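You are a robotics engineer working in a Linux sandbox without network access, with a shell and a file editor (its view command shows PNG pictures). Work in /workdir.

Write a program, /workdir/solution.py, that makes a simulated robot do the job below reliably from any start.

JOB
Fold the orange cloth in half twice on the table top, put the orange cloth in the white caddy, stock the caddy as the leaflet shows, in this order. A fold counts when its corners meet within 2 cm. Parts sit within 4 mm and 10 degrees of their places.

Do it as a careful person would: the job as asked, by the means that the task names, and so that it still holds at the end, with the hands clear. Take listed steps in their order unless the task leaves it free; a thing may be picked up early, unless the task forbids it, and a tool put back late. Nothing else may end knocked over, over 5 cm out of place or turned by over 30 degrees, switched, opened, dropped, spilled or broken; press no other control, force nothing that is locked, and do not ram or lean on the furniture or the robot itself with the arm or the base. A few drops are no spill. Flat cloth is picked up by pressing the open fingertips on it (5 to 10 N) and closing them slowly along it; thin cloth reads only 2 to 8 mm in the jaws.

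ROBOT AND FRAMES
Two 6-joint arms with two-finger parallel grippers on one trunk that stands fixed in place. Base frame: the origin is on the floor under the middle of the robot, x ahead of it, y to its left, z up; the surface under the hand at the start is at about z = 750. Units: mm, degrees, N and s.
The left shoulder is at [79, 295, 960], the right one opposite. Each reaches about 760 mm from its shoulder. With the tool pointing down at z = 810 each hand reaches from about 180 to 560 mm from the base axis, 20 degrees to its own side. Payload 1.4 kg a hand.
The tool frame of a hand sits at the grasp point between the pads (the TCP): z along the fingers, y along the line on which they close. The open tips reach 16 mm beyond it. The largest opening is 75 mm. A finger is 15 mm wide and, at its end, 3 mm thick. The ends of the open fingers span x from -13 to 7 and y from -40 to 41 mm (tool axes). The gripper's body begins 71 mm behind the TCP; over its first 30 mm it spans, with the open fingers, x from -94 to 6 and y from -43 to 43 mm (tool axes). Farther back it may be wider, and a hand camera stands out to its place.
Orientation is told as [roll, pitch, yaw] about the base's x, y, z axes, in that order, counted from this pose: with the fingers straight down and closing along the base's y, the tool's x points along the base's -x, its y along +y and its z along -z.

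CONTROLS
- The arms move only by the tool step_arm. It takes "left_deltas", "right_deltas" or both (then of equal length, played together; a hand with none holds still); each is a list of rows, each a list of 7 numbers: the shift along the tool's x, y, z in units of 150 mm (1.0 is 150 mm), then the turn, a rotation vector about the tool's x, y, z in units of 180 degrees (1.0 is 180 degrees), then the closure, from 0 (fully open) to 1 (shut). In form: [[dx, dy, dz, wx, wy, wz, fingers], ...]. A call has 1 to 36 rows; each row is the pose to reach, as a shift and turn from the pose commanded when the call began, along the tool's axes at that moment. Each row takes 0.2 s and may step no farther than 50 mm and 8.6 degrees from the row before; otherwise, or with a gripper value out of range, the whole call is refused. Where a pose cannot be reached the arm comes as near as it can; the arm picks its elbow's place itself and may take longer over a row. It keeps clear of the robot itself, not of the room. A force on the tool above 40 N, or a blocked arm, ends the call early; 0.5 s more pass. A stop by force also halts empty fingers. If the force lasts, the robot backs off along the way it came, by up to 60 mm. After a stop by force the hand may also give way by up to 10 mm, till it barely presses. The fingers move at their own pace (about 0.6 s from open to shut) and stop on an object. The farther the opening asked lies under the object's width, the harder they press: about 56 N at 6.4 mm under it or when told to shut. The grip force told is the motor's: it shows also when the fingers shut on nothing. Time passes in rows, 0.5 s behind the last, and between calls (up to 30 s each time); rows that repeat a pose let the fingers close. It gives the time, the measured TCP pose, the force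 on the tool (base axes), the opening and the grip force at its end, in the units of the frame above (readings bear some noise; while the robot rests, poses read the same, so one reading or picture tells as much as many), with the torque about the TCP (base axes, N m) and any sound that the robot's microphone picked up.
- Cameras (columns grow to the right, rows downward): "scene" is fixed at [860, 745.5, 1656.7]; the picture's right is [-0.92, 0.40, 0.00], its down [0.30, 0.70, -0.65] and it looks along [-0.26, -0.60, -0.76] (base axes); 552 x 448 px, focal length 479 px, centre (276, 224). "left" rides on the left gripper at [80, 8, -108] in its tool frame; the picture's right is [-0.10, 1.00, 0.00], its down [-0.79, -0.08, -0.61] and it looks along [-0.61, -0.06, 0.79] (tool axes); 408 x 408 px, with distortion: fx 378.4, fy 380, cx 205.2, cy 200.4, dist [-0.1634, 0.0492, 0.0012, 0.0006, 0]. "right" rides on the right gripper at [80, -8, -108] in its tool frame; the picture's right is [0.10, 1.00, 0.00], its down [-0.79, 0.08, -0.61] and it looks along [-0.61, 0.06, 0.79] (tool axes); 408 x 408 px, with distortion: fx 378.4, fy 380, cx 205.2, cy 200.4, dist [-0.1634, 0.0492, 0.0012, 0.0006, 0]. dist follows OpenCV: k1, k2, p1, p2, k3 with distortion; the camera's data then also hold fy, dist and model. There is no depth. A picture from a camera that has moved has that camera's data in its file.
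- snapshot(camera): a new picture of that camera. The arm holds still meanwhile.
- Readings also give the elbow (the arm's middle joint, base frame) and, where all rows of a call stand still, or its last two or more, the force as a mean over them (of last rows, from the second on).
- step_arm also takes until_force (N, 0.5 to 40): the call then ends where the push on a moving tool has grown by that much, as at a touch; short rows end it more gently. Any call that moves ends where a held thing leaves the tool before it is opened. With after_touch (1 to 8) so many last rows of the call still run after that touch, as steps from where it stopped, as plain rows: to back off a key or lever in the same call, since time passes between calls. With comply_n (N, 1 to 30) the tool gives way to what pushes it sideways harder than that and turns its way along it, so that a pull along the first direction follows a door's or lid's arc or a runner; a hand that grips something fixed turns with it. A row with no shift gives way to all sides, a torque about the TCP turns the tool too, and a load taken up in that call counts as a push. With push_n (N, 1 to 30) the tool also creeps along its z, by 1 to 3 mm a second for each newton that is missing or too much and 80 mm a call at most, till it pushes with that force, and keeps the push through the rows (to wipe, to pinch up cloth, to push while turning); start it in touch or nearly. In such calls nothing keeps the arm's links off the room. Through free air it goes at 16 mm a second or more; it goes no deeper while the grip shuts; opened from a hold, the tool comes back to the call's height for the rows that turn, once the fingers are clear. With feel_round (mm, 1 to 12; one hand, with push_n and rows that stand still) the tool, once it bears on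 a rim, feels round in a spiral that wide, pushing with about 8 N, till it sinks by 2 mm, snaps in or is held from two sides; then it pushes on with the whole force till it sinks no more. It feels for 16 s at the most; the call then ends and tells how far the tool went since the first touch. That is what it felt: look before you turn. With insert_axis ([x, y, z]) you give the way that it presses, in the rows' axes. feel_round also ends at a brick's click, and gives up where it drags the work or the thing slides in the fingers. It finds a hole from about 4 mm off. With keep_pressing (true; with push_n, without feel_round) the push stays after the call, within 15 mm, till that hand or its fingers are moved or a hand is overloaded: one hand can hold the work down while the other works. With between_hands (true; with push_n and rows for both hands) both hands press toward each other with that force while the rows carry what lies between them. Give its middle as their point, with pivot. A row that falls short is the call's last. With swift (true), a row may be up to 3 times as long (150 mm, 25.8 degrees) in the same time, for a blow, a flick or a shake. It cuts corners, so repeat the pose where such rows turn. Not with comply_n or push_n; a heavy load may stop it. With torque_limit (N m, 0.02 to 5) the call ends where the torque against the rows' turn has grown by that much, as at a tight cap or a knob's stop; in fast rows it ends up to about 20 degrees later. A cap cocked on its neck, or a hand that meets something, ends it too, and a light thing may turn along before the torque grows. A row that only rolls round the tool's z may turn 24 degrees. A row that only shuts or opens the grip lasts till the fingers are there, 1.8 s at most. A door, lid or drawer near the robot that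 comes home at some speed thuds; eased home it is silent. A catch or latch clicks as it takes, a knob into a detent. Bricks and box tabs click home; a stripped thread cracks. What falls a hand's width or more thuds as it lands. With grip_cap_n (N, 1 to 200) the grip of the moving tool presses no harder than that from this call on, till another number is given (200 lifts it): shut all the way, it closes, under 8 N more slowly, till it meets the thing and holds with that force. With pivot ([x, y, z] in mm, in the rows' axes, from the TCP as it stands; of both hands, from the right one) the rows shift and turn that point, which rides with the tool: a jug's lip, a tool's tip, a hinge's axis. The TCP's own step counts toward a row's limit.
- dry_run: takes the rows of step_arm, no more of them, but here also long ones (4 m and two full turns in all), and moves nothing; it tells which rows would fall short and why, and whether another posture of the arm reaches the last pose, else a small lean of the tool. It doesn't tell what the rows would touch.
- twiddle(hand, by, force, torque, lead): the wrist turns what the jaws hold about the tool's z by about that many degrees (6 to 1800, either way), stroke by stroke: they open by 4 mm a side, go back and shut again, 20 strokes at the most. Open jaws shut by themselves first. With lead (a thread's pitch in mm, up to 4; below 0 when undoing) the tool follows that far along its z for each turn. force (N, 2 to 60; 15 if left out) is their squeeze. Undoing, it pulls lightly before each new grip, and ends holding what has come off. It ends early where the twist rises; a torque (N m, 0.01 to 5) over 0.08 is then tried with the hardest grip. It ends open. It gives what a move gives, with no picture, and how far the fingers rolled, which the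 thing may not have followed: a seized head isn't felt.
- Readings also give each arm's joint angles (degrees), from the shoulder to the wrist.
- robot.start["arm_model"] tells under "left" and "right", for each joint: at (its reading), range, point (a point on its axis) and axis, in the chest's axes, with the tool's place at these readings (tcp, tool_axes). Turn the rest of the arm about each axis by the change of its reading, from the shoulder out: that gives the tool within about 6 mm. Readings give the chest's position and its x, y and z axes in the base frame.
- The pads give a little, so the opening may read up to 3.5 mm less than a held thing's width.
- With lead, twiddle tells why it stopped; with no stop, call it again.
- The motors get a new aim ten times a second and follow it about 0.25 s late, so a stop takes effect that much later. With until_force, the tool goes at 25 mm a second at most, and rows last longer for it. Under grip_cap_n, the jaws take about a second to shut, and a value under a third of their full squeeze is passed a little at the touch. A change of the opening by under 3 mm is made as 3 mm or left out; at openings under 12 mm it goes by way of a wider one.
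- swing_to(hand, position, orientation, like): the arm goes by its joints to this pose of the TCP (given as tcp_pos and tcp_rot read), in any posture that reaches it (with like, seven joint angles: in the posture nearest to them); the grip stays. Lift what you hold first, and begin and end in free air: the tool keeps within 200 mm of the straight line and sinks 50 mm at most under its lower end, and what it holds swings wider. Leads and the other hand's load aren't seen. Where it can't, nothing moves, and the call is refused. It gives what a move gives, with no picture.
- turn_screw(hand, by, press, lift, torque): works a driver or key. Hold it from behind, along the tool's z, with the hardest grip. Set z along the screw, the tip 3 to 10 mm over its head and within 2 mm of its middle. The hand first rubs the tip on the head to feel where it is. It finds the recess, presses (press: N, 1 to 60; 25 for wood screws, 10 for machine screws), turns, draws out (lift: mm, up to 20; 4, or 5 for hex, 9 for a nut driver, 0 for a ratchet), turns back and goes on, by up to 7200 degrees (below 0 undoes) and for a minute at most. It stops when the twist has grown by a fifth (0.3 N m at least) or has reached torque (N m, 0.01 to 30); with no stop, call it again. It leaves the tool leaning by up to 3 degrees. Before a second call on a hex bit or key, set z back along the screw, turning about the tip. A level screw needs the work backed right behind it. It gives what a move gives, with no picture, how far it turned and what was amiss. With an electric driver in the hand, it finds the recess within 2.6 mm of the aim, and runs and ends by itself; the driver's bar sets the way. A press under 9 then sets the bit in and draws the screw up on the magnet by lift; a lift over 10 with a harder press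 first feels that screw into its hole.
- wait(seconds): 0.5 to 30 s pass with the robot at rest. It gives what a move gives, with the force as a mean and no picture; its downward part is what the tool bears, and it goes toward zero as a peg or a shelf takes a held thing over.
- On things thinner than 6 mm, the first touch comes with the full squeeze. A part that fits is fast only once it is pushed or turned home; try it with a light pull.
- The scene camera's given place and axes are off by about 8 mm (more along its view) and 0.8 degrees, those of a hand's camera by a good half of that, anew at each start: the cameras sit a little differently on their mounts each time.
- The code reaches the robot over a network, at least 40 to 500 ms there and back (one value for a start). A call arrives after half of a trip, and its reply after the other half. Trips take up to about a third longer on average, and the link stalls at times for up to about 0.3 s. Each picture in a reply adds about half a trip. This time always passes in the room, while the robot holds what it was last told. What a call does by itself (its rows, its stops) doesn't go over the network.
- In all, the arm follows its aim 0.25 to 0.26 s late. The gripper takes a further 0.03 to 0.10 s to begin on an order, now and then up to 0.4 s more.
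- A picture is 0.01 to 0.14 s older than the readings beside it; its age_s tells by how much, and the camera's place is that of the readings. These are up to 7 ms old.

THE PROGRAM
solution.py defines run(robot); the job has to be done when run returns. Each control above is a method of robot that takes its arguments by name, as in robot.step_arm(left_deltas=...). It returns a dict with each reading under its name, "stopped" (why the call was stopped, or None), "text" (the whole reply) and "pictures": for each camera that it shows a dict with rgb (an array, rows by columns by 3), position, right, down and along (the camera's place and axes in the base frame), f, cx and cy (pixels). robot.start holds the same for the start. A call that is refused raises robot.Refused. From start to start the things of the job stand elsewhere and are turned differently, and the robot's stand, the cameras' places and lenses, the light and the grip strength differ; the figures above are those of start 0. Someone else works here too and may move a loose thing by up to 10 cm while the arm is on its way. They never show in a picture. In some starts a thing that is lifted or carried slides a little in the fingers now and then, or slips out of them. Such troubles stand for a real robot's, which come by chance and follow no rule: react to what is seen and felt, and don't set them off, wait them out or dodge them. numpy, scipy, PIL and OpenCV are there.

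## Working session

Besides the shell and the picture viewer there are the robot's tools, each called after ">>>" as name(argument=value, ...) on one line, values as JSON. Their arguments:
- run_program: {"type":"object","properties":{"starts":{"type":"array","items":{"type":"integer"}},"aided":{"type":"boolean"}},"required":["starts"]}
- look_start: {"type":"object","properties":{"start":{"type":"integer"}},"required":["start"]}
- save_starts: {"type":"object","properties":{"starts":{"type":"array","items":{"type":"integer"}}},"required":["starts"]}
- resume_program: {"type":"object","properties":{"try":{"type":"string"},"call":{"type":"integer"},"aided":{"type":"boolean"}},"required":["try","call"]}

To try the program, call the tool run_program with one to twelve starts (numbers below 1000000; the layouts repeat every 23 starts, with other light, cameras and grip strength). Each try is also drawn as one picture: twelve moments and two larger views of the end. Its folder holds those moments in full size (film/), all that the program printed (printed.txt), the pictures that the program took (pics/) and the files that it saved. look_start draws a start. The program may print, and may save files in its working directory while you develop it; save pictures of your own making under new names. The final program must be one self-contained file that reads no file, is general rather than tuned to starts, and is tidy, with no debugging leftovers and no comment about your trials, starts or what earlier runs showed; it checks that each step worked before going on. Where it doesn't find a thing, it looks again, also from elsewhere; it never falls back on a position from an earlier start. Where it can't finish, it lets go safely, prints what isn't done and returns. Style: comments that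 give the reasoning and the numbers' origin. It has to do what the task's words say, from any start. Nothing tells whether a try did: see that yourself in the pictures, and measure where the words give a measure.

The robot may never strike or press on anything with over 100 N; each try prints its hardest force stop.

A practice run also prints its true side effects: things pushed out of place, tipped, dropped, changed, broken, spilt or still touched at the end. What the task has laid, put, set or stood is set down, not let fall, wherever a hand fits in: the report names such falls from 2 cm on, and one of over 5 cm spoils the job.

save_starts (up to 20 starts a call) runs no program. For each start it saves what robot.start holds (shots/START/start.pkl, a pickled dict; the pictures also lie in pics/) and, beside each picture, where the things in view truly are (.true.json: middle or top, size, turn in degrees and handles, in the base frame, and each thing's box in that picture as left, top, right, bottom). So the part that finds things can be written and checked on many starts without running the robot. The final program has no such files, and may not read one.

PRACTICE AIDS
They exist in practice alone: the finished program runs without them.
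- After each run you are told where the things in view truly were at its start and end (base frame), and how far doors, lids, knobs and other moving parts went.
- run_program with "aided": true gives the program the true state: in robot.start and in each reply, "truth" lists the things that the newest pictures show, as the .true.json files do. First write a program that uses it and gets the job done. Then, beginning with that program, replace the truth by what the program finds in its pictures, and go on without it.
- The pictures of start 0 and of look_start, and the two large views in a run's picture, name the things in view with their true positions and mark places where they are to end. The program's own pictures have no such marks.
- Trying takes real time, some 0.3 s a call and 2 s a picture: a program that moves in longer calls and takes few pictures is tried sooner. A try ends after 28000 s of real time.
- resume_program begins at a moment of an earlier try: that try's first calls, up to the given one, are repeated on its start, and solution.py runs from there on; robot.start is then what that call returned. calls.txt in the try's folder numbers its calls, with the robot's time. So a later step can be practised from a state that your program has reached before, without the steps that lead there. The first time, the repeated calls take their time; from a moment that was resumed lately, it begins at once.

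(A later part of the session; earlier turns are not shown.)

```bash
cd /workdir && cat src/40_caddy.py src/50_survey.py
```

```text
# ------------------------------------------------------------------ the caddy

# Measured in its pictures. Origin: on the table under the tray's middle; y points to the holes.
CADDY_HALF, TRAY_BACK, BLOCK_FRONT, BLOCK_BACK = 125.0, -97.0, 98.0, 154.0
TRAY_FLOOR, TRAY_RIM, BLOCK_TOP, WALL = 4.0, 22.0, 36.0, 4.5
HOLE_X, HOLE_Y, CHAMFER = (-95.7, -46.7, 4.2, 60.1, 104.0), 126.2, 2.6
HOLE_RADII, HOLE_DEPTH = (15.8, 18.4, 18.4, 6.2, 6.7), 32.0


def flat_pose(spot):
    """The pose of something that stands on the table at spot = (x, y, yaw)."""
    return at_height(spot, TABLE_Z), turn(spot[2] * Z)


def caddy_boxes(pose):
    """The block with the holes and the tray's three other walls."""
    across, along = (-CADDY_HALF, CADDY_HALF), (TRAY_BACK, BLOCK_FRONT)
    return [box(pose, across, (BLOCK_FRONT - WALL, BLOCK_BACK), (0, BLOCK_TOP)),
            box(pose, across, (TRAY_BACK, TRAY_BACK + WALL), (0, TRAY_RIM)),
            *[box(pose, (x, x + WALL), along, (0, TRAY_RIM)) for x in (-CADDY_HALF, CADDY_HALF - WALL)]]


def caddy_edges(eye):
    """Points on the caddy's outline and in its holes as seen from `eye`, with their tangents. The
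    white side is always on the same hand of the tangent."""
    points, outward = [], []

    def ridge(a, b, face1, face2, rounding, n):
        p = np.linspace(a, b, n) - rounding * (face1 + face2)
        d1, d2 = (eye - p) @ face1, (eye - p) @ face2
        normal = unit(abs(d2)[:, None] * face1 + abs(d1)[:, None] * face2)
        outline = (d1 * d2 < 0) & (np.minimum(abs(d1), abs(d2)) > 6)    # just one face is seen
        points.append((p + rounding * normal)[outline])
        outward.append(normal[outline])

    for z_tray, z_block, face, rounding in ((0, 0, -Z, 3.5), (TRAY_RIM, BLOCK_TOP, Z, 1.8)):
        for s in (-1, 1):
            x = s * CADDY_HALF
            ridge((x, TRAY_BACK + 14, z_tray), (x, BLOCK_FRONT - 30, z_tray), s * X, face, rounding, 14)
            ridge((x, BLOCK_FRONT + 6, z_block), (x, BLOCK_BACK - 4, z_block), s * X, face, 0, 5)
        ridge((14 - CADDY_HALF, TRAY_BACK, z_tray), (CADDY_HALF - 14, TRAY_BACK, z_tray), -Y, face, rounding, 20)
        ridge((4 - CADDY_HALF, BLOCK_BACK, z_block), (CADDY_HALF - 4, BLOCK_BACK, z_block), Y, face, 0, 20)
    for s in (-1, 1):
        ridge((s * CADDY_HALF, BLOCK_BACK, 4), (s * CADDY_HALF, BLOCK_BACK, BLOCK_TOP - 4), s * X, Y, 0, 3)
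    for x, radius in zip(HOLE_X, HOLE_RADII):
        middle = vec(x, HOLE_Y, BLOCK_TOP)
        out = toward(np.arange(0, 360, 18 if radius > 10 else 36))
        rims = [(radius, -CHAMFER), (radius + CHAMFER, 0)]
        for (r, z), (other_r, other_z) in (rims, rims[::-1]):    # each rim counts where it is seen inside the other
            p = middle + r * out + z * Z
            sight = eye - p
            seen = norm((p + sight * ((other_z - z) / sight[:, 2:]) - middle)[:, :2]) < other_r
            normal = unit(np.cross(np.cross(Z, out), sight))
            points.append(p[seen])
            outward.append((-np.sign((normal * out).sum(1))[:, None] * normal)[seen])
    points = np.vstack(points)
    return points, unit(np.cross(np.vstack(outward), points - eye))


def spot_caddy(view):
    """A rough (x, y, yaw) of the caddy in a picture, and a score up to 1 for it: half for a white
    square in dark surroundings, half for the row of three large holes."""
    cell = 5.0
    xs, ys = np.arange(250, 1100, cell), np.arange(-900, 900, cell)
    around = np.stack(np.meshgrid(*[np.arange(-48, 49) * cell] * 2), -1)
    white = cv2.GaussianBlur(view.tone.min(2), (0, 0), 0.8)
    dark, bright = np.percentile(white[view.clear > 0], (30, 97))

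    def plan(z):
        spots = view.project(np.stack([*np.meshgrid(xs, ys), np.full((len(ys), len(xs)), TABLE_Z + z)], -1))
        seen = view.shows(spots)
        return np.clip((pick(white, spots) - dark) / (bright - dark), 0, 1) * seen, seen

    def share(where):
        return where / where.sum()

    def weighed(image, weights):
        return cv2.filter2D(image.astype(np.float32), -1, weights.astype(np.float32), borderType=cv2.BORDER_CONSTANT)

    level, seen = plan(TRAY_RIM / 2)
    whiteness = np.clip(3 * level - 1.3, -1, 1) * seen
    level, near = plan(BLOCK_TOP)[0], around[42:-42, 42:-42]
    rims = [(abs(norm(near) - 24) < 3) & (near @ toward(side)[:2] > 12) for side in range(0, 360, 90)]
    depth = np.min([weighed(level, share(rim) - share(norm(near) < 14)) for rim in rims], 0)
    holes = cv2.dilate(np.clip(4 * depth, 0, 1), np.ones((3, 3)))
    best = (0.0, np.zeros(3))
    for yaw in np.arange(0, 360, 6.0):
        x, y = np.moveaxis(around @ turn(yaw * Z)[:2, :2], -1, 0)
        beyond = np.maximum(abs(x) - CADDY_HALF, np.maximum(TRAY_BACK - y, y - BLOCK_BACK))
        score = weighed(whiteness, share(beyond < -3) - share(abs(beyond - 21) < 12)) / 4
        for hole in HOLE_X[:3]:
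            score += np.roll(holes, -np.round(turn(yaw * Z)[:2, :2] @ (hole, HOLE_Y) / cell).astype(int), (1, 0)) / 6
        _, score, _, (i, j) = cv2.minMaxLoc(score)
        if score > best[0]:
            best = score, vec(xs[i], ys[j], yaw)
    return best


def sight_caddy(view, eye, search):
    """The camera's pose in the caddy's frame from the caddy's edges, starting from the guess `eye`
    that may be off by `search` pixels. Returns it with its information matrix, or None."""
    white = view.tone.min(2)
    if search > 6:
        du, dv = [slope * view.clear for slope in slopes(white, 2.5)]
        shifts = grid(*[range(-search, search + 1, 3)] * 2)
        points, tangents = caddy_edges(eye[0])
        best = (-np.inf, eye)
        for roll in np.linspace(-1, 1, 7) * search / 10:
            for nearer in np.linspace(-1, 1, 3) * search / 4:
                guess = compose(eye, (nearer * Z, turn(roll * Z)))
                spots, steps = view.across(points, tangents, guess)
                near = norm(spots - view.centre) < 300
                tried = spots[near] + shifts[:, None]
                score = np.clip(pick(du, tried) * steps[near, 0] + pick(dv, tried) * steps[near, 1], -0.1, 0.5).sum(1)
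                if score.max() > best[0]:
                    u, v = np.degrees(shifts[score.argmax()] / view.focal)
                    best = score.max(), (guess[0], guess[1] @ turn(vec(v, -u, 0)))
        eye = best[1]
    image = cv2.GaussianBlur(white, (0, 0), 0.9)
    for reach in (8, 5, 3, 2):
        points, tangents = caddy_edges(eye[0])
        spots, steps = view.across(points, tangents, eye)
        found, weight = view.edges(image, spots, steps, reach, lambda d: d / 0.6)
        x, miss, information = robust_fit(lambda x: ((view.project(points, nudged(eye, x)) - found) * steps).sum(1) * weight,
                                          np.zeros(6), reach / 5, (np.zeros(6), np.r_[[10] * 3, [3] * 3]))
        eye = nudged(eye, x)
    good = (weight > 0.4) & (abs(miss) < 0.7)
    if good.sum() < max(35, 0.45 * view.shows(spots).sum()):
        return None
    return eye, information / 0.5 ** 2    # an edge is found to half a pixel



# ------------------------------------------------------------------ knowing where the hands are

def warmth(view):
    """High on wood and on the cloth, about zero on the floor and on all that is grey."""
    return view.tone[..., 0] - view.tone[..., 2]


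def redness(view):
    return cv2.GaussianBlur(view.tone[..., 0] - view.tone[..., 1], (0, 0), 0.8)


def orange(view):
    """1 where the picture has the cloth's colour. On wood, red exceeds green by a third as much."""
    return (redness(view) > 1.2 + 0.11 * view.tone[..., 0]).astype(np.float32)


def sight_edge(view, frame, search, slant):
    """Two spots in the picture on the table's near edge, which may lie `search` mm and `slant` degrees
    off the x axis of `frame`; or None. Beyond the edge nothing is as brown as the wood."""
    view = copy.copy(view)
    view.clear = view.clear * (1 - cv2.dilate(orange(view), np.ones((9, 9))))
    along = np.arange(-400, 900, 5.0)
    along = along[view.shows(view.project(carried(frame, np.outer(along, X)))) | (search > 30)]
    if len(along) < 8:
        return None
    middle = (view.on_level(view.centre, TABLE_Z)[0] - frame[0]) @ frame[1][:, 0]
    lines = grid(np.arange(-search, search + 1, 1.5), np.arange(-slant, slant + 0.1, 1.0))
    inward = lines[:, :1] + np.tan(np.radians(lines[:, 1:])) * (along - middle)
    points = carried(frame, along[:, None] * X + inward[..., None] * Y)
    brown = cv2.GaussianBlur(np.clip(warmth(view), 0.3, 1.8), (0, 0), 1.0)
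    inside, outside = [view.project(points + side * 2.5 * frame[1][:, 1]) for side in (1, -1)]
    contrast = (pick(brown, inside) - pick(brown, outside)) * view.shows(inside) * view.shows(outside)
    points = points[contrast.sum(1).argmax()]
    spots, steps = view.across(points, np.broadcast_to(frame[1][:, 0], points.shape))
    found, weight = view.edges(brown, spots, steps, 4, lambda d: d / 0.25)
    good = weight > 0.5
    if good.sum() < 8:
        return None
    flat = view.on_level(found[good], TABLE_Z)[:, :2]
    line = cv2.fitLine(flat.astype(np.float32), cv2.DIST_HUBER, 0.5, 0.01, 0.001)[:, 0]
    off, on = (flat - line[2:]) @ vec(-line[1], line[0]), (flat - line[2:]) @ line[:2]
    on = on[abs(off) < 1.2]
    if len(on) < max(8, 0.5 * view.shows(spots).sum()):
        return None
    return view.project(np.array([at_height(line[2:] + s * line[:2], TABLE_Z) for s in np.percentile(on, (15, 85))]))


class Survey:
    """A Kalman filter over the flaws of both arms, the table's near edge and the caddy, each of the two
    as (x, y, yaw). The caddy stands level and its shape is known, so a picture of it tells where that
    camera truly is; a picture of the edge tells it across the edge."""

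    EDGE, CADDY = slice(-6, -3), slice(-3, None)

    def __init__(self, robot):
        self.robot = robot
        self.arms = {side: Arm(robot, side) for side in TURRET}
        self.room = Room(self.arms)
        self.stated = {side: stated_mount(robot, side) for side in TURRET}
        self.mounts = dict(self.stated)
        n = len(FLAW_SIZES)
        self.slices = {"left": slice(0, n), "right": slice(n, 2 * n)}
        self.x = np.zeros(2 * n + 6)
        self.cov = np.diag(np.r_[FLAW_SIZES, FLAW_SIZES, np.ones(6)] ** 2)

    @property
    def caddy(self):
        return flat_pose(self.x[self.CADDY])

    def guess(self, which, spot, cov):
        """Forgets where the caddy or the edge was."""
        self.x[which] = spot
        self.cov[which], self.cov[:, which] = 0, 0
        self.cov[which, which] = cov
        self.publish()

    def publish(self):
        for side, arm in self.arms.items():
            arm.flaws = self.x[self.slices[side]].copy()
        if self.room.frame is not None:
            self.room.frame = flat_pose(self.x[self.EDGE])
            self.room.boxes["table"] = [box(self.room.frame, (-900, 900), (0, 900), (-100, 0))]
            self.room.boxes["caddy"] = caddy_boxes(self.caddy)

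    def camera(self, view, x):
        return compose(flawed(view.side, view.q, x[self.slices[view.side]]), self.mounts[view.side])

    def update(self, view):
        """Brings a view's pose up to what is now known."""
        view.pose = self.camera(view, self.x)
        hide_hand(view, self.mounts[view.side], view.gap)
        return view

    def picture(self, arm):
        view = View(self.robot.snapshot(camera=arm.side)["pictures"][arm.side])
        # The wrist creeps on after a move. The picture's stated pose tells where it is now.
        place, axes = compose(view.pose, relative(self.stated[arm.side], (np.zeros(3), np.eye(3))))
        arm.reading = place, Rotation.from_matrix(axes).as_matrix()
        view.side, view.q, view.gap = arm.side, arm.q - BACKLASH * arm.lead, arm.gap
        return self.update(view)

    def fuse(self, view, misses, noise, limit):
        """Kalman step, unless the surprise (chi squared) is over `limit`. Returns whether it was made."""
        x = self.x
        for _ in range(2):
            miss, slope = jacobian(misses, x)
            surprise = miss + slope @ (self.x - x)
            spread = np.linalg.inv(slope @ self.cov @ slope.T + noise)
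            gain = self.cov @ slope.T @ spread
            x = self.x - gain @ surprise
        if surprise @ spread @ surprise > limit:
            return False
        self.x, self.cov = x, self.cov - gain @ slope @ self.cov
        self.publish()
        self.update(view)
        return True

    def see_caddy(self, view, search):
        def expected(x):
            return relative(flat_pose(x[self.CADDY]), self.camera(view, x))

        def misses(x):
            place, axes = expected(x)
            return np.r_[place - eye[0], turn_of(axes @ eye[1].T)]

        sighting = sight_caddy(self.update(view), expected(self.x), search)
        if sighting is None:
            return False
        eye, information = sighting
        # What the model of the flaws leaves unexplained: about 0.7 mm and 0.1 degrees.
        return self.fuse(view, misses, np.linalg.inv(information) + np.diag(np.repeat([0.7, 0.1], 3) ** 2), 80)

    def see_edge(self, view, search=15, slant=3):
        def misses(x):
            """How far the two spots' rays meet the table off the edge."""
            place, axes = relative(flat_pose(x[self.EDGE]), self.camera(view, x))
            turned = rays @ axes.T
            return place[1] - place[2] * turned[:, 1] / turned[:, 2]

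        spots = sight_edge(self.update(view), self.room.frame, search, slant)
        if spots is None:
            return False
        rays = view.rays(spots) @ view.pose[1]
        return self.fuse(view, misses, np.eye(2) * 0.5 ** 2 + 0.8 ** 2, 40)

    def vantage(self, arm, points, distance, earlier=(), but=()):
        """A pose from which the camera has the points in sight from about that far and steeply, and
        from another side than in the `earlier` views. None if there is none."""
        target, mount = points.mean(0), self.mounts[arm.side]
        turns = grid(range(-45, 46, 15), range(-35, 66, 10), range(-100, 101, 20), (1, 1.2, 1.5, 1.9, 2.4))
        axes = tool(arm.bearing(target) + turns[:, 0], turns[:, 1], turns[:, 2])
        poses = placed(target, axes, mount[0] + SIGHT * distance * turns[:, 3:])
        q, sight = arm.joints(poses), axes @ SIGHT
        lens = View(self.robot.start["pictures"][arm.side])
        hide_hand(lens, mount, FULL_GAP)
        lens.clear = cv2.erode(lens.clear, np.ones((25, 25)), borderValue=0)
        hidden = ~lens.shows(lens.project((points - poses[0][:, None]) @ axes, mount))
        cost = 6 * hidden.mean(1) + 2 * np.log(turns[:, 3]) + 3 * (1 + sight[:, 2]) + abs(q - arm.q).max(1) / 120
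        cost += 1000 * (joint_room(q).min(1) < 6)
        for view in earlier:
            cost += 2 * np.exp(-(norm(sight - unit(target - view.pose[0])) / 0.35) ** 2)
            cost += np.exp(-((q[:, 5] - view.q[5]) / 40) ** 2) * (view.side == arm.side)
        for name, balls in self.room.things.items():
            if name not in but:    # things that stand in the line of sight
                offsets = balls[:, :3] - target
                before = -sight @ offsets.T
                cost += 2 * ((before > 0) & (norm(offsets) ** 2 - before ** 2 < (balls[:, 3] + 15) ** 2)).any(1)
        best = np.argsort(cost)[:400]
        strain = self.room.strain(arm, chosen(poses, best), FULL_GAP, (self.room.other(arm).side,), margin=25)
        index = (cost[best] + strain).argmin()
        return chosen(poses, best[index]) if strain[index] < 10 and cost[best[index]] < 1000 else None

    def look(self, arm, points, distance, **options):
        pose = self.vantage(arm, points, distance, **options)
        if pose is None:
            raise Trouble(f"the {arm.side} hand finds no place to look from")
        self.room.travel(arm, pose, opening=FULL_GAP)
        return self.picture(arm)

    def caddy_corners(self):
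        return carried(self.caddy, grid((-110, 110), (-80, 140), [TRAY_RIM]))

    def search_views(self):
        """The scene camera's picture, in which the arms may hide much, then each hand's from high up."""
        yield View(self.robot.snapshot(camera="scene")["pictures"]["scene"])
        for side, bearings in (("left", (0, 35, -35)), ("right", (10, -35))):
            for bearing in bearings:
                spot = at_height(TURRET[side] + 600 * toward(bearing), TABLE_Z)
                yield self.look(self.arms[side], spot[None], 560)

    def calibrate(self, arm, views=()):
        """Looks at the caddy from three sides. Returns whether it was recognised in two of them."""
        views = list(views)
        while len(views) < 3:
            views.append(self.look(arm, self.caddy_corners(), 320, earlier=views))
        self.mounts[arm.side] = true_mount(views, self.stated[arm.side])
        known = self.x.copy(), self.cov.copy()
        if sum(self.see_caddy(view, 48) for view in views) >= 2:
            return True
        self.x, self.cov = known
        self.publish()
        return False

    def find_caddy(self):
        """Follows each hint with closer looks. Returns the arm that has recognised the caddy."""
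        loosely = np.diag(vec(40, 40, 10) ** 2)
        for view in self.search_views():
            score, spot = spot_caddy(view)
            for _ in range(3):
                if score < 0.58:    # other things score up to 0.55
                    break
                self.guess(self.CADDY, spot, loosely)
                arm = min(self.arms.values(), key=lambda arm: norm(TURRET[arm.side][:2] - spot[:2]))
                pose = self.vantage(arm, self.caddy_corners(), 320)
                if pose is None:
                    break
                self.room.travel(arm, pose)
                view = self.picture(arm)
                score, spot = spot_caddy(view)
                if score > 0.68:
                    self.guess(self.CADDY, spot, loosely)
                    if self.calibrate(arm, [view]):
                        return arm
        raise Trouble("the caddy was not found")

    def begin(self):
        """Finds the caddy and the table's edge, and with them the errors of both arms."""
        for side, arm in self.arms.items():
            arm.swing(PARKED[side])
        near = self.find_caddy()
        far = self.room.other(near)
        # The tray faces the robot, so the edge runs before it, roughly along its front.
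        axes = self.caddy[1]
        self.room.frame = self.caddy
        self.guess(self.EDGE, np.r_[carried(self.caddy, (TRAY_BACK - 70) * Y)[:2], self.x[-1]],
                   axes @ np.diag(vec(0.01, 80, 15) ** 2) @ axes.T)
        views = []
        for x in (260, 150, -150):
            views.append(self.look(near, self.room.at(vec(x - 120, x + 120, x), vec(0, 0, 170)), 380))
            if self.see_edge(views[-1], 100, 20):
                break
        else:
            raise Trouble("the table's edge was not found")
        self.room.park(near)
        if not (self.calibrate(far) or self.calibrate(far)):
            raise Trouble(f"the {far.side} camera does not recognise the caddy")
        return views
```

```bash
cd /workdir && cat src/60_parts.py src/65_kit.py
```

```text
# ------------------------------------------------------------------ seeing the parts

# The parts' colours by the range of their hue, their least saturation and their least chroma (of 255).
# The funnel's amber lies just between the cloth (hue 19) and the wood (hue 26, but dull and dark).
HUES = {"yellow": (35, 60, 0.45, 20), "red": (348, 369, 0.45, 20), "blue": (200, 233, 0.25, 12),
        "green": (120, 168, 0.3, 10), "amber": (20.3, 32, 0.66, 48)}
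COLOURS = [*HUES, "white"]


def bottle(colour):
    return [(0, 16.3, "white"), (2, 18.2, "white"), (18.5, 18.2, colour), (21.4, 18.2, "white"), (41.7, 18.2, colour),
            (51, 18.2, "white"), (58, 18.2, "white"), (73.5, 10, None), (74.2, 11.2, colour), (89, 11.2, colour)]


# The parts in the leaflet's order, which is also that of the holes. All are round. Their outlines
# were measured in their pictures: (height, radius, colour from there up).
OUTLINES = {
    "spray": [(1, 14, "yellow"), (17, 14, None), (17, 15.7, "blue"), (20, 15.7, "white"), (41.2, 15.7, "blue"),
              (51.2, 15.7, None), (51.2, 14, "yellow"), (62, 14, None), (70, 11, "blue"), (88, 11, None),
              (92, 7, "blue"), (112, 7, None), (116, 7, None)],
    "refill bottle": bottle("yellow"),
    "water bottle": bottle("red"),
    "funnel": [(0, 4, "amber"), (31.5, 5, "amber"), (51, 23, "amber"), (62, 23, "amber")],
    "brush": [(0, 6.2, "green"), (33, 6.2, "green"), (70, 6.2, "green"), (78, 4.5, None), (79, 6.5, None),
              (113, 6.5, None)]}


def ramp(value, middle, width):
    return np.clip((value - middle) / width + 0.5, 0, 1)


def likeness(view):
    """How well each pixel fits each colour, from 0 to 1."""
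    if not hasattr(view, "likeness"):
        hue, saturation, value = cv2.split(cv2.cvtColor(cv2.GaussianBlur(view.tone ** 2, (0, 0), 0.7), cv2.COLOR_RGB2HSV))
        view.likeness = {name: ramp(-abs(wrap(hue - (low + high) / 2)), (low - high) / 2, (high - low) / 5)
                         * ramp(saturation, least, 0.12) * ramp(saturation * value, chroma, chroma / 2)
                         for name, (low, high, least, chroma) in HUES.items()}
        view.likeness["white"] = ramp(-saturation, -0.27, 0.12) * ramp(value, 70, 100)
    return view.likeness


def along(axis):
    """Axes whose z is `axis`."""
    side = unit(np.cross(axis, np.where(abs(axis[..., 2:]) > 0.9, X, Z)))
    return np.stack([side, np.cross(axis, side), axis], -1)


class Part:
    """A part's shape, and its pose: that of the middle of its foot, with z along its length."""

    def __init__(self, name):
        self.name, self.pose = name, None
        *sizes, self.colours = zip(*OUTLINES[name])
        self.heights, self.radii = np.array(sizes, float)
        self.length, self.radius = self.heights[-1], self.radii.max()
        self.slim = self.radii[0] < 10    # it stands only in a hole, or barely
        self.bands = [(*self.heights[i:i + 2], *self.radii[i:i + 2], colour)
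                      for i, colour in enumerate(self.colours[:-1]) if colour]

    @property
    def upright(self):
        return self.pose[1][2, 2] > 0.9

    def radius_at(self, height):
        return np.interp(height, self.heights, self.radii, 0, 0)

    def balls(self, pose=None):
        heights = np.linspace(8, self.length - 8, 9)
        radii = np.max([self.radius_at(heights + step) for step in (-6, 0, 6)], 0)
        return np.c_[carried(pose or self.pose, np.outer(heights, Z)), np.maximum(radii, 10) + 1]

    def hides(self, points, eye):
        """Whether the part stands between the eye and points, all in its own frame."""
        way = points[:, None] + unit(eye - points)[:, None] * np.geomspace(2, 200, 40)[:, None]
        return (norm(way[..., :2]) < self.radius_at(way[..., 2]) - 0.4).any(1)

    def match(self, view, feet, axes, sunk):
        """For many feet and directions of the length: the summed evidence of the colours, and its weight."""
        sight = unit(view.pose[0] - feet - axes * self.length / 2)
        side = np.cross(axes, sight)
        sideways, endways = norm(side), np.maximum((axes * sight).sum(1), 0)
        side = unit(side)
        frames = np.stack([np.cross(side, axes), side, axes], 1)    # x faces the camera
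        # Probes on each colour, and beside it where that colour is not to be.
        probes = []
        for low, high, r_low, r_high, colour in (band for band in self.bands if band[1] > sunk):
            n = int((high - low) / 12) + 1
            for share in (np.arange(n) + 0.5) / n:
                height, radius = low + share * (high - low), r_low + share * (r_high - r_low)
                size = sideways * min(high - low, 10) * (0.3 if colour == "white" else 1)
                probes.append((radius * toward(vec(-45, 0, 45)) + height * Z, colour, size, 1))
                if colour != "white" and radius > self.radii[-1] - 3:
                    probes.append(((radius + 4) * toward(vec(-90, 90)) + height * Z, colour, size, -0.7))
        if self.colours[-1]:
            radius, top = self.radii[-1], self.length * Z
            probes.append((0.7 * radius * toward(np.arange(0, 360, 60)) + top, self.colours[-1], endways * radius, 1))
            probes.append(((radius + 4) * toward(np.arange(80, 281, 40)) + top, self.colours[-1], endways * radius, -0.7))
        total, weight = 0, 0
        for points, colour, size, sign in probes:
            spots = view.project(feet[:, None] + points @ frames)
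            counts = view.shows(spots) * size[:, None]
            total += sign * (counts * pick(likeness(view)[colour], spots)).sum(1)
            weight += max(sign, 0) * counts.sum(1)
        return total, weight

    def edges(self, eye):
        """Points where the part's colours end as seen from `eye` in its frame, the unit vectors that
        lead out of the colour there, and the colours' numbers."""
        points, outward, colours = [], [], []
        azimuth, ring = heading(eye), toward(np.arange(0, 360, 15))
        for low, high, r_low, r_high, colour in self.bands:
            slope = (r_high - r_low) / (high - low)
            heights = np.linspace(low, high, int((high - low) / 4) + 2)[:-1] + min(2, (high - low) / 2)
            radii = r_low + slope * (heights - low)
            cosine = (r_low + slope * (eye[2] - low)) / norm(eye[:2])    # where the sight grazes the band
            for out in toward(azimuth + np.degrees(np.arccos(cosine)) * vec(1, -1)) if abs(cosine) < 1 else ():
                points.append(np.outer(radii, out) + np.outer(heights, Z))
                outward.append(np.tile(unit(out - slope * Z), (len(heights), 1)))
            for height, radius, way in ((low, r_low, -1), (high, r_high, 1)):
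                p = radius * ring + height * Z
                sight = unit(eye - p)
                front = (sight * (ring - slope * Z)).sum(1) > 0
                end = height in self.heights[[0, -1]]
                # An end face has the band's colour, so its rim shows where just one of the two is seen.
                seen = front != (way * sight[:, 2] > 0) if end else front & (
                    [c for a, b, *_, c in self.bands if (b, a)[way > 0] == height] != [colour])
                normal = unit(np.cross(np.cross(Z, ring), sight))
                inside = np.where(front[:, None], -way * (Z + slope * ring), -ring)
                points.append(p[seen])
                outward.append((-np.sign((normal * inside).sum(1))[:, None] * normal)[seen])
            colours += [COLOURS.index(colour)] * (sum(map(len, points)) - len(colours))
        points, outward, colours = np.vstack(points), np.vstack(outward), np.array(colours)
        seen = ~self.hides(points, eye)
        return points[seen], outward[seen], colours[seen]

    def outline(self, view, pose, others, sunk):
        """The edges that a picture can show: points, their spots, the steps out of them, their colours."""
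        points, outward, colours = self.edges((view.pose[0] - pose[0]) @ pose[1])
        spots = view.project(carried(pose, points))
        steps = unit(view.project(carried(pose, points + 0.1 * outward)) - spots)
        seen = view.shows(spots) & (points[:, 2] >= sunk)
        for other in others:
            seen &= ~other.hides(*[(p - other.pose[0]) @ other.pose[1] for p in (carried(pose, points), view.pose[0])])
        return points[seen], spots[seen], steps[seen], colours[seen]

    def fit(self, view, pose, spread, others=(), sunk=0):
        """Fits the pose to the edges in a picture. `spread` is how far it may be off, in its own axes:
        three shifts and two turns. Its lowest `sunk` mm may be hidden in a hole. Returns the pose and
        the share of its edges that were found."""
        maps = np.dstack([cv2.GaussianBlur(one, (0, 0), 1.3) for one in likeness(view).values()])
        image, spread = np.dstack([cv2.GaussianBlur(view.tone, (0, 0), 0.8), maps]), vec(*spread)

        def moved(x):
            return compose(pose, (x[:3], turn(np.r_[x[3:], 0])))

        def strength(slope):
            fading = -slope[np.arange(len(colours)), :, 3 + colours]
            return norm(slope[..., :3]) / 0.4 * np.clip(fading / 0.06, 0, 1)

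        # First by the colours alone, over a grid of shifts.
        points, spots, steps, colours = self.outline(view, pose, others, sunk)
        if len(points) < 12:
            return pose, 0.0
        shifts = grid(*[np.arange(-int(1.2 * s), int(1.2 * s) + 1) * 2 for s in spread[:3]])
        moves = view.project(carried(pose, points.mean(0) + shifts)) - view.project(carried(pose, points.mean(0)))
        _, first = np.unique(np.round(moves / 2)[np.argsort(norm(shifts / spread[:3]))], axis=0, return_index=True)
        tried = np.argsort(norm(shifts / spread[:3]))[first]
        inside, outside = [pick(maps, spots + side * steps + moves[tried, None])[:, np.arange(len(colours)), colours]
                           for side in (-2.5, 2.5)]
        x = np.r_[shifts[tried[(inside - outside).sum(1).argmax()]], 0, 0]
        for reach in (6, 4, 3, 2, 2):
            points, spots, steps, colours = self.outline(view, moved(x), others, sunk)
            if len(points) < 12:
                return pose, 0.0
            found, weight = view.edges(image, spots, steps, reach, strength)
            x, miss, _ = robust_fit(lambda x: ((view.project(carried(moved(x), points)) - found) * steps).sum(1) * weight,
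                                    x, reach / 4, (np.zeros(5), spread / 2), 3)
        return moved(x), ((weight > 0.4) & (abs(miss) < 1)).mean()

    def search(self, views, places, lying):
        """The pose over `places` on the table, standing or lying, that fits the pictures' colours best."""
        low, high, radius, _, colour = max((band for band in self.bands if band[4] != "white"),
                                           key=lambda band: min(band[1] - band[0], 9) * band[2] + band[0] / 100)
        height = (low + high) / 2    # the middle of the most striking band: only places with its colour are tried
        # Lying, the foot and the widest place touch the table.
        rise = np.arctan2(self.radius - self.radii[0], self.heights[self.radii.argmax()]) * self.slim
        axes = toward(np.arange(0, 360, 10)) * np.cos(rise) + np.sin(rise) * Z if lying else Z[None]
        anchors = places + (3 + height * axes[0, 2] + lying * self.radii[0]) * Z
        evidence = 0
        for view in views:
            spots = view.project(anchors + radius * (not lying) * unit((view.pose[0] - anchors) * vec(1, 1, 0)))
            evidence += pick(cv2.dilate(likeness(view)[colour], np.ones((9, 9))), spots) * view.shows(spots)
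        anchors = anchors[np.argsort(-evidence)[:500 if lying else 3000]]
        feet, axes = (anchors[:, None] - height * axes).reshape(-1, 3), np.tile(axes, (len(anchors), 1))
        sunk = HOLE_DEPTH + 1 if self.slim and not lying else 0
        total, weight = np.sum([self.match(view, feet, axes, sunk) for view in views], 0)
        best = (total / (weight + 0.15 * weight.max() + 1e-6)).argmax()
        return feet[best], along(axes[best])


# ------------------------------------------------------------------ handling the parts

SEEN = 0.27              # a part that is there shows 0.35 to 0.8 of its edges, a wrong guess under 0.25
PAD = vec(-3, 0, 0)      # tool axes: the place on the pads where a part's axis is to lie
# Heights at which a part is gripped: on its straight flank, with the fingertips just above a hole's rim.
GRIP_HEIGHTS = {"spray": 58, "refill bottle": 57, "water bottle": 57, "funnel": 62, "brush": 62}
SEARCHED = 285           # mm from the table's edge: the strip in which the things of the job stand


def backed(pose, distance):
    return pose[0] - distance * pose[1][..., 2], pose[1]


class Kit:
    """Finds the five parts, and carries them."""

    def __init__(self, survey):
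        self.survey, self.room, self.arms = survey, survey.room, list(survey.arms.values())
        self.parts = [Part(name) for name in OUTLINES]
        self.views = []

    def note(self, part, pose):
        part.pose = pose
        self.room.things.pop(part.name, None)
        if pose is not None:
            self.room.things[part.name] = part.balls()

    def others(self, part):
        return [other for other in self.parts if other is not part and other.pose is not None]

    def balls(self):
        return np.vstack([np.zeros((0, 4)), *[part.balls() for part in self.others(None)]])

    def check(self, part, view, pose, slack=10, sunk=None):
        """The pose near a guess at which a part rests, and the share of its edges that the picture shows."""
        upright = pose[1][2, 2] > 0.9
        if sunk is None:
            sunk = (HOLE_DEPTH + 1) * (upright and part.slim)
        spread = (slack, slack, 6, 1, 1) if upright else (slack, 6, slack, 4, 12)
        pose, share = part.fit(view, pose, spread, self.others(part), sunk)
        return (pose[0], np.eye(3) if upright else along(pose[1][:, 2])), share

    def recognise(self, part, views):
        places = self.room.at(*grid(np.arange(-250, 800, 4), np.arange(-8, SEARCHED + 30, 4)).T)
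        places = places[np.any([view.shows(view.project(places + 40 * Z)) for view in views], 0)]
        best = (SEEN, None)
        for lying in (False, True):
            guess = part.search(views, places, lying)
            fits = sorted((self.check(part, view, guess, 5) for view in views), key=lambda fit: -fit[1])[:2]
            if np.mean([share for _, share in fits]) > best[0]:
                best = np.mean([share for _, share in fits]), blend(fits[0][0], fits[1][0], 0.5)
                if best[0] > 0.5:
                    break
        return best[1]

    def find(self, parts, x=520):
        """Looks along the table, first around x, until these parts are found."""
        for part in parts:
            self.note(part, None)
        # An unknown part may stand anywhere.
        self.room.boxes["unknown"] = [box(self.room.frame, (-900, 900), (0, 900), (0, 125))]
        self.views = []
        for middle in (x, x, x, x - 230, x - 230, x + 130, x + 130, x - 460, x - 460):
            area = self.room.at(*grid((middle - 125, middle + 125), (10, 250), (40,)).T)
            for arm in sorted(self.arms, key=lambda arm: norm(area.mean(0) - TURRET[arm.side])):
                pose = self.survey.vantage(arm, area, 380, self.views[-2:])
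                if pose is not None:
                    self.room.travel(arm, pose, opening=FULL_GAP)
                    self.views.append(self.survey.picture(arm))
                    break
            for part in parts:
                if part.pose is None and len(self.views) >= 2:
                    self.note(part, self.recognise(part, self.views[-4:]))
            if all(part.pose is not None for part in parts):
                del self.room.boxes["unknown"]
                return
        raise Trouble("not found: " + ", ".join(part.name for part in parts if part.pose is None))

    def begin(self):
        self.find(self.parts)
        # Behind the strip stand other things: low ones first, then the leaflet, bottles and a carton.
        frame, brush = self.room.frame, self.parts[-1]
        self.room.boxes["behind"] = [box(frame, (190, 900), (SEARCHED, 900), (0, 75)),
                                     box(frame, (-900, 900), (370, 900), (0, 280))]
        if brush.upright:    # it stands near the right end of a block, which may be turned by 15 degrees
            self.room.boxes["holder"] = [box((at_height(brush.pose[0], TABLE_Z), frame[1]), (-96, 30), (-35, 35), (0, 38))]

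    def ratings(self, arm, poses, gap, part, retreat):
        """How ill each of many poses, with the way back from it, suits the hand; inf where it cannot be."""
        costs = np.full(len(poses[0]), np.inf)
        rooms = joint_room(arm.joints(poses))
        tried = np.flatnonzero(rooms.min(1) > 3)
        poses, but = chosen(poses, tried), (part.name, self.room.other(arm).side)
        misfits = np.hstack([self.room.misfits(arm, pose, gap, but) for pose in (poses, *retreat(poses))])
        cramped = (np.maximum(25 - rooms[tried], 0) ** 2).sum(1) / 400
        costs[tried] = np.where(misfits.max(1, initial=0) < 3, (misfits ** 2).sum(1) / 3 + cramped, np.inf)
        return costs

    def opening(self, part):
        return 2 * part.radius + 18

    def reach_in(self, part, height):
        """How far the hand goes forward from where it looks to where it grips."""
        return part.length - height + 32 if part.upright else 65

    def plan(self, part, feet, heights):
        """The arm, the grip (as a pose of the hand in the part's frame) and the one of `feet` that best
        let the part be taken and set down upright."""
        tilts, azimuths = np.arange(-65, 66, 5 if not part.upright else 13), np.arange(0, 360, 12)
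        grips = grid(heights, tilts, azimuths)
        local = placed(grips[:, :1] * Z, tool(grips[:, 2], grips[:, 1]), PAD)
        best, way_in = (np.inf, None), self.reach_in(part, min(heights))
        for arm in self.arms:
            taking = self.ratings(arm, compose(part.pose, local), self.opening(part), part,
                                  lambda poses: (backed(poses, way_in), shifted(poses, 45 * Z))).reshape(-1, len(azimuths))
            useful = np.flatnonzero(np.repeat(np.isfinite(taking.min(1)), len(azimuths)))
            for rank, foot in enumerate(feet if len(useful) else ()):
                setting = np.full(len(grips), np.inf)
                setting[useful] = self.ratings(arm, shifted(chosen(local, useful), foot), self.opening(part) - 6, part,
                                               lambda poses: (backed(poses, 50), shifted(poses, 60 * Z)))
                costs = taking + setting.reshape(taking.shape).min(1, keepdims=True)
                # The camera sees a held part and its hole best when the hand leans a little.
                costs = costs.ravel() + ((grips[:, 1] - 15) / 40) ** 2 + 0.3 * rank
                if costs.min() < best[0]:
                    best = costs.min(), (arm, chosen(local, costs.argmin()), foot)
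        if best[1] is None:
            raise Trouble(f"no hand can take the {part.name} and set it down")
        return best[1]

    def take(self, part, feet, heights):
        """Grips a part and lifts it. Returns the arm, the part's pose in its hand and where it is to go."""
        for _ in range(5):
            arm, local, foot = self.plan(part, feet, heights)
            way_in, before = self.reach_in(part, local[0][2]), part.pose
            self.room.travel(arm, backed(compose(before, local), way_in), (), FULL_GAP)
            pose, share = self.check(part, self.survey.picture(arm), before)
            if share < SEEN:
                self.find([part], self.room.local(before[0])[0])
                continue
            self.note(part, pose)
            if apart(before, pose)[0] > 18:
                continue
            grasp = compose(pose, local)
            if not arm.move(backed(grasp, way_in - 10), backed(grasp, 14), speed=110, opening=self.opening(part)):
                arm.move(grasp, speed=50)
                arm.settle(grasp, 1.5)
                grip({arm: [0] * 3}, grip_cap_n=15 if part.name == "funnel" else 35)
                if abs(arm.gap + 1.5 - 2 * part.radius_at(local[0][2] - 4)) < 4.5:
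                    # The pads have centred the part between them; its x axis is taken along theirs.
                    place, axes = relative(arm.pose, pose)
                    axis = unit(axes[:, 2] * vec(1, 0, 1))
                    self.note(part, None)
                    hold = self.load(arm, part, (place * vec(1, 0, 1), np.c_[np.cross(Y, axis), Y, axis]))
                    start = arm.pose
                    if arm.move(shifted(start, 12 * Z), shifted(start, 45 * Z), speed=60, free=False):
                        raise Trouble(f"the {part.name} did not come along")
                    return arm, hold, foot
                grip({arm: [self.opening(part)] * 2})
            arm.move(backed(arm.pose, way_in), speed=100)
        raise Trouble(f"the {part.name} could not be gripped")

    @staticmethod
    def load(arm, part, hold):
        arm.load = part.balls(hold)
        return hold

    def in_hand(self, arm, part, hold, view):
        """Where a held part truly is: it may have slid, or turned between the pads."""
        fits = []
        for tilt in (0, 9, -9, 20, -20):
            guess = compose(arm.pose, compose((np.zeros(3), about(Y, tilt)), hold))
            fits.append(part.fit(view, guess, (8, 1.5, 10, 1.5, 8)))
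            if fits[-1][1] > 0.4:
                break
        pose, share = max(fits, key=lambda fit: fit[1])
        return self.load(arm, part, relative(arm.pose, pose)) if share > 0.8 * SEEN else hold

    def setting(self, arm, part, hold, foot, like=None):
        """The hand's pose that stands the held part on `foot`, turned as it suits best or as in `like`."""
        azimuths = np.arange(0, 360, 6.0)
        grasp = relative(hold, (np.zeros(3), np.eye(3)))
        if like is not None:
            return compose((foot, about(Z, heading(like[1] @ hold[1][:, 1]) - 90)), grasp)
        poses = compose((foot, about(Z, azimuths)), grasp)
        load, arm.load = arm.load, arm.load[:0]
        costs = self.ratings(arm, poses, self.opening(part) - 6, part, lambda poses: (backed(poses, 50), shifted(poses, 60 * Z)))
        arm.load = load
        if not np.isfinite(costs.min()):
            raise Trouble(f"the hand cannot set the {part.name} down as it holds it")
        return chosen(poses, costs.argmin())

    def release(self, arm, part, hold):
        """Opens the fingers where the part stands, draws back and takes a picture of it."""
        arm.relax()
        pose = compose(arm.pose, hold)
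        grip({arm: [arm.gap + 6, self.opening(part) - 6]})
        arm.load = arm.load[:0]
        self.note(part, (pose[0], np.eye(3)))
        way_out, start = self.reach_in(part, norm(hold[0])), arm.pose
        arm.move(backed(start, 15), backed(start, 35), speed=70)
        arm.move(backed(start, way_out), speed=110, opening=min(self.opening(part) + 14, FULL_GAP))
        return self.survey.picture(arm)

    def free_spots(self):
        """Places well to the right of the cloth where the pictures show only board or only wood."""
        spots = self.room.at(*grid(np.arange(490, 690, 10), np.arange(40, 250, 10), (3,)).T)
        disc = np.vstack([radius * toward(np.arange(0, 360, 20)) for radius in (9, 18, 27)])
        plain = 0
        for view in self.views:
            view = view.without(self.balls())
            seen = view.project(spots[:, None] + disc)
            brown = pick(cv2.GaussianBlur(warmth(view), (0, 0), 1.5), seen)
            even = (np.ptp(brown, axis=1) < 1.3) & (brown.min(1) > -1.6) & (brown.max(1) < 4)
            plain += np.where(even, 1, -1) * view.shows(seen).all(1)
        probes = np.c_[spots + 35 * Z, np.full(len(spots), 18)]
        air = np.minimum(self.room.air(probes, ("table",)), 50) - abs(self.room.local(spots)[:, 0] - 540) / 20
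        chosen_spots = []
        for index in np.argsort(-air):
            if plain[index] > 0 and air[index] > 8 and all(norm(spots[index] - other) > 35 for other in chosen_spots):
                chosen_spots.append(spots[index])
        return chosen_spots[:5]

    def stand_up(self, part):
        """Takes a bottle aslant and stands it on a free place."""
        arm, hold, foot = self.take(part, self.free_spots(), (GRIP_HEIGHTS[part.name] - 5, GRIP_HEIGHTS[part.name] - 17))
        self.set_down(arm, part, hold, foot)

    def set_down(self, arm, part, hold, foot):
        pose = self.setting(arm, part, hold, foot)
        self.room.travel(arm, shifted(pose, 30 * Z), speed=170)
        hold = self.in_hand(arm, part, hold, self.survey.picture(arm))
        pose = self.setting(arm, part, hold, foot, pose)
        arm.move(shifted(pose, 14 * Z), speed=60)
        arm.move(shifted(pose, -9 * Z), speed=25, free=False)    # the board is 6 thick: feel for either level
        pose, share = self.check(part, self.release(arm, part, hold), part.pose)
        if share < SEEN:
            raise Trouble(f"the {part.name} does not stand")
        self.note(part, pose)
```

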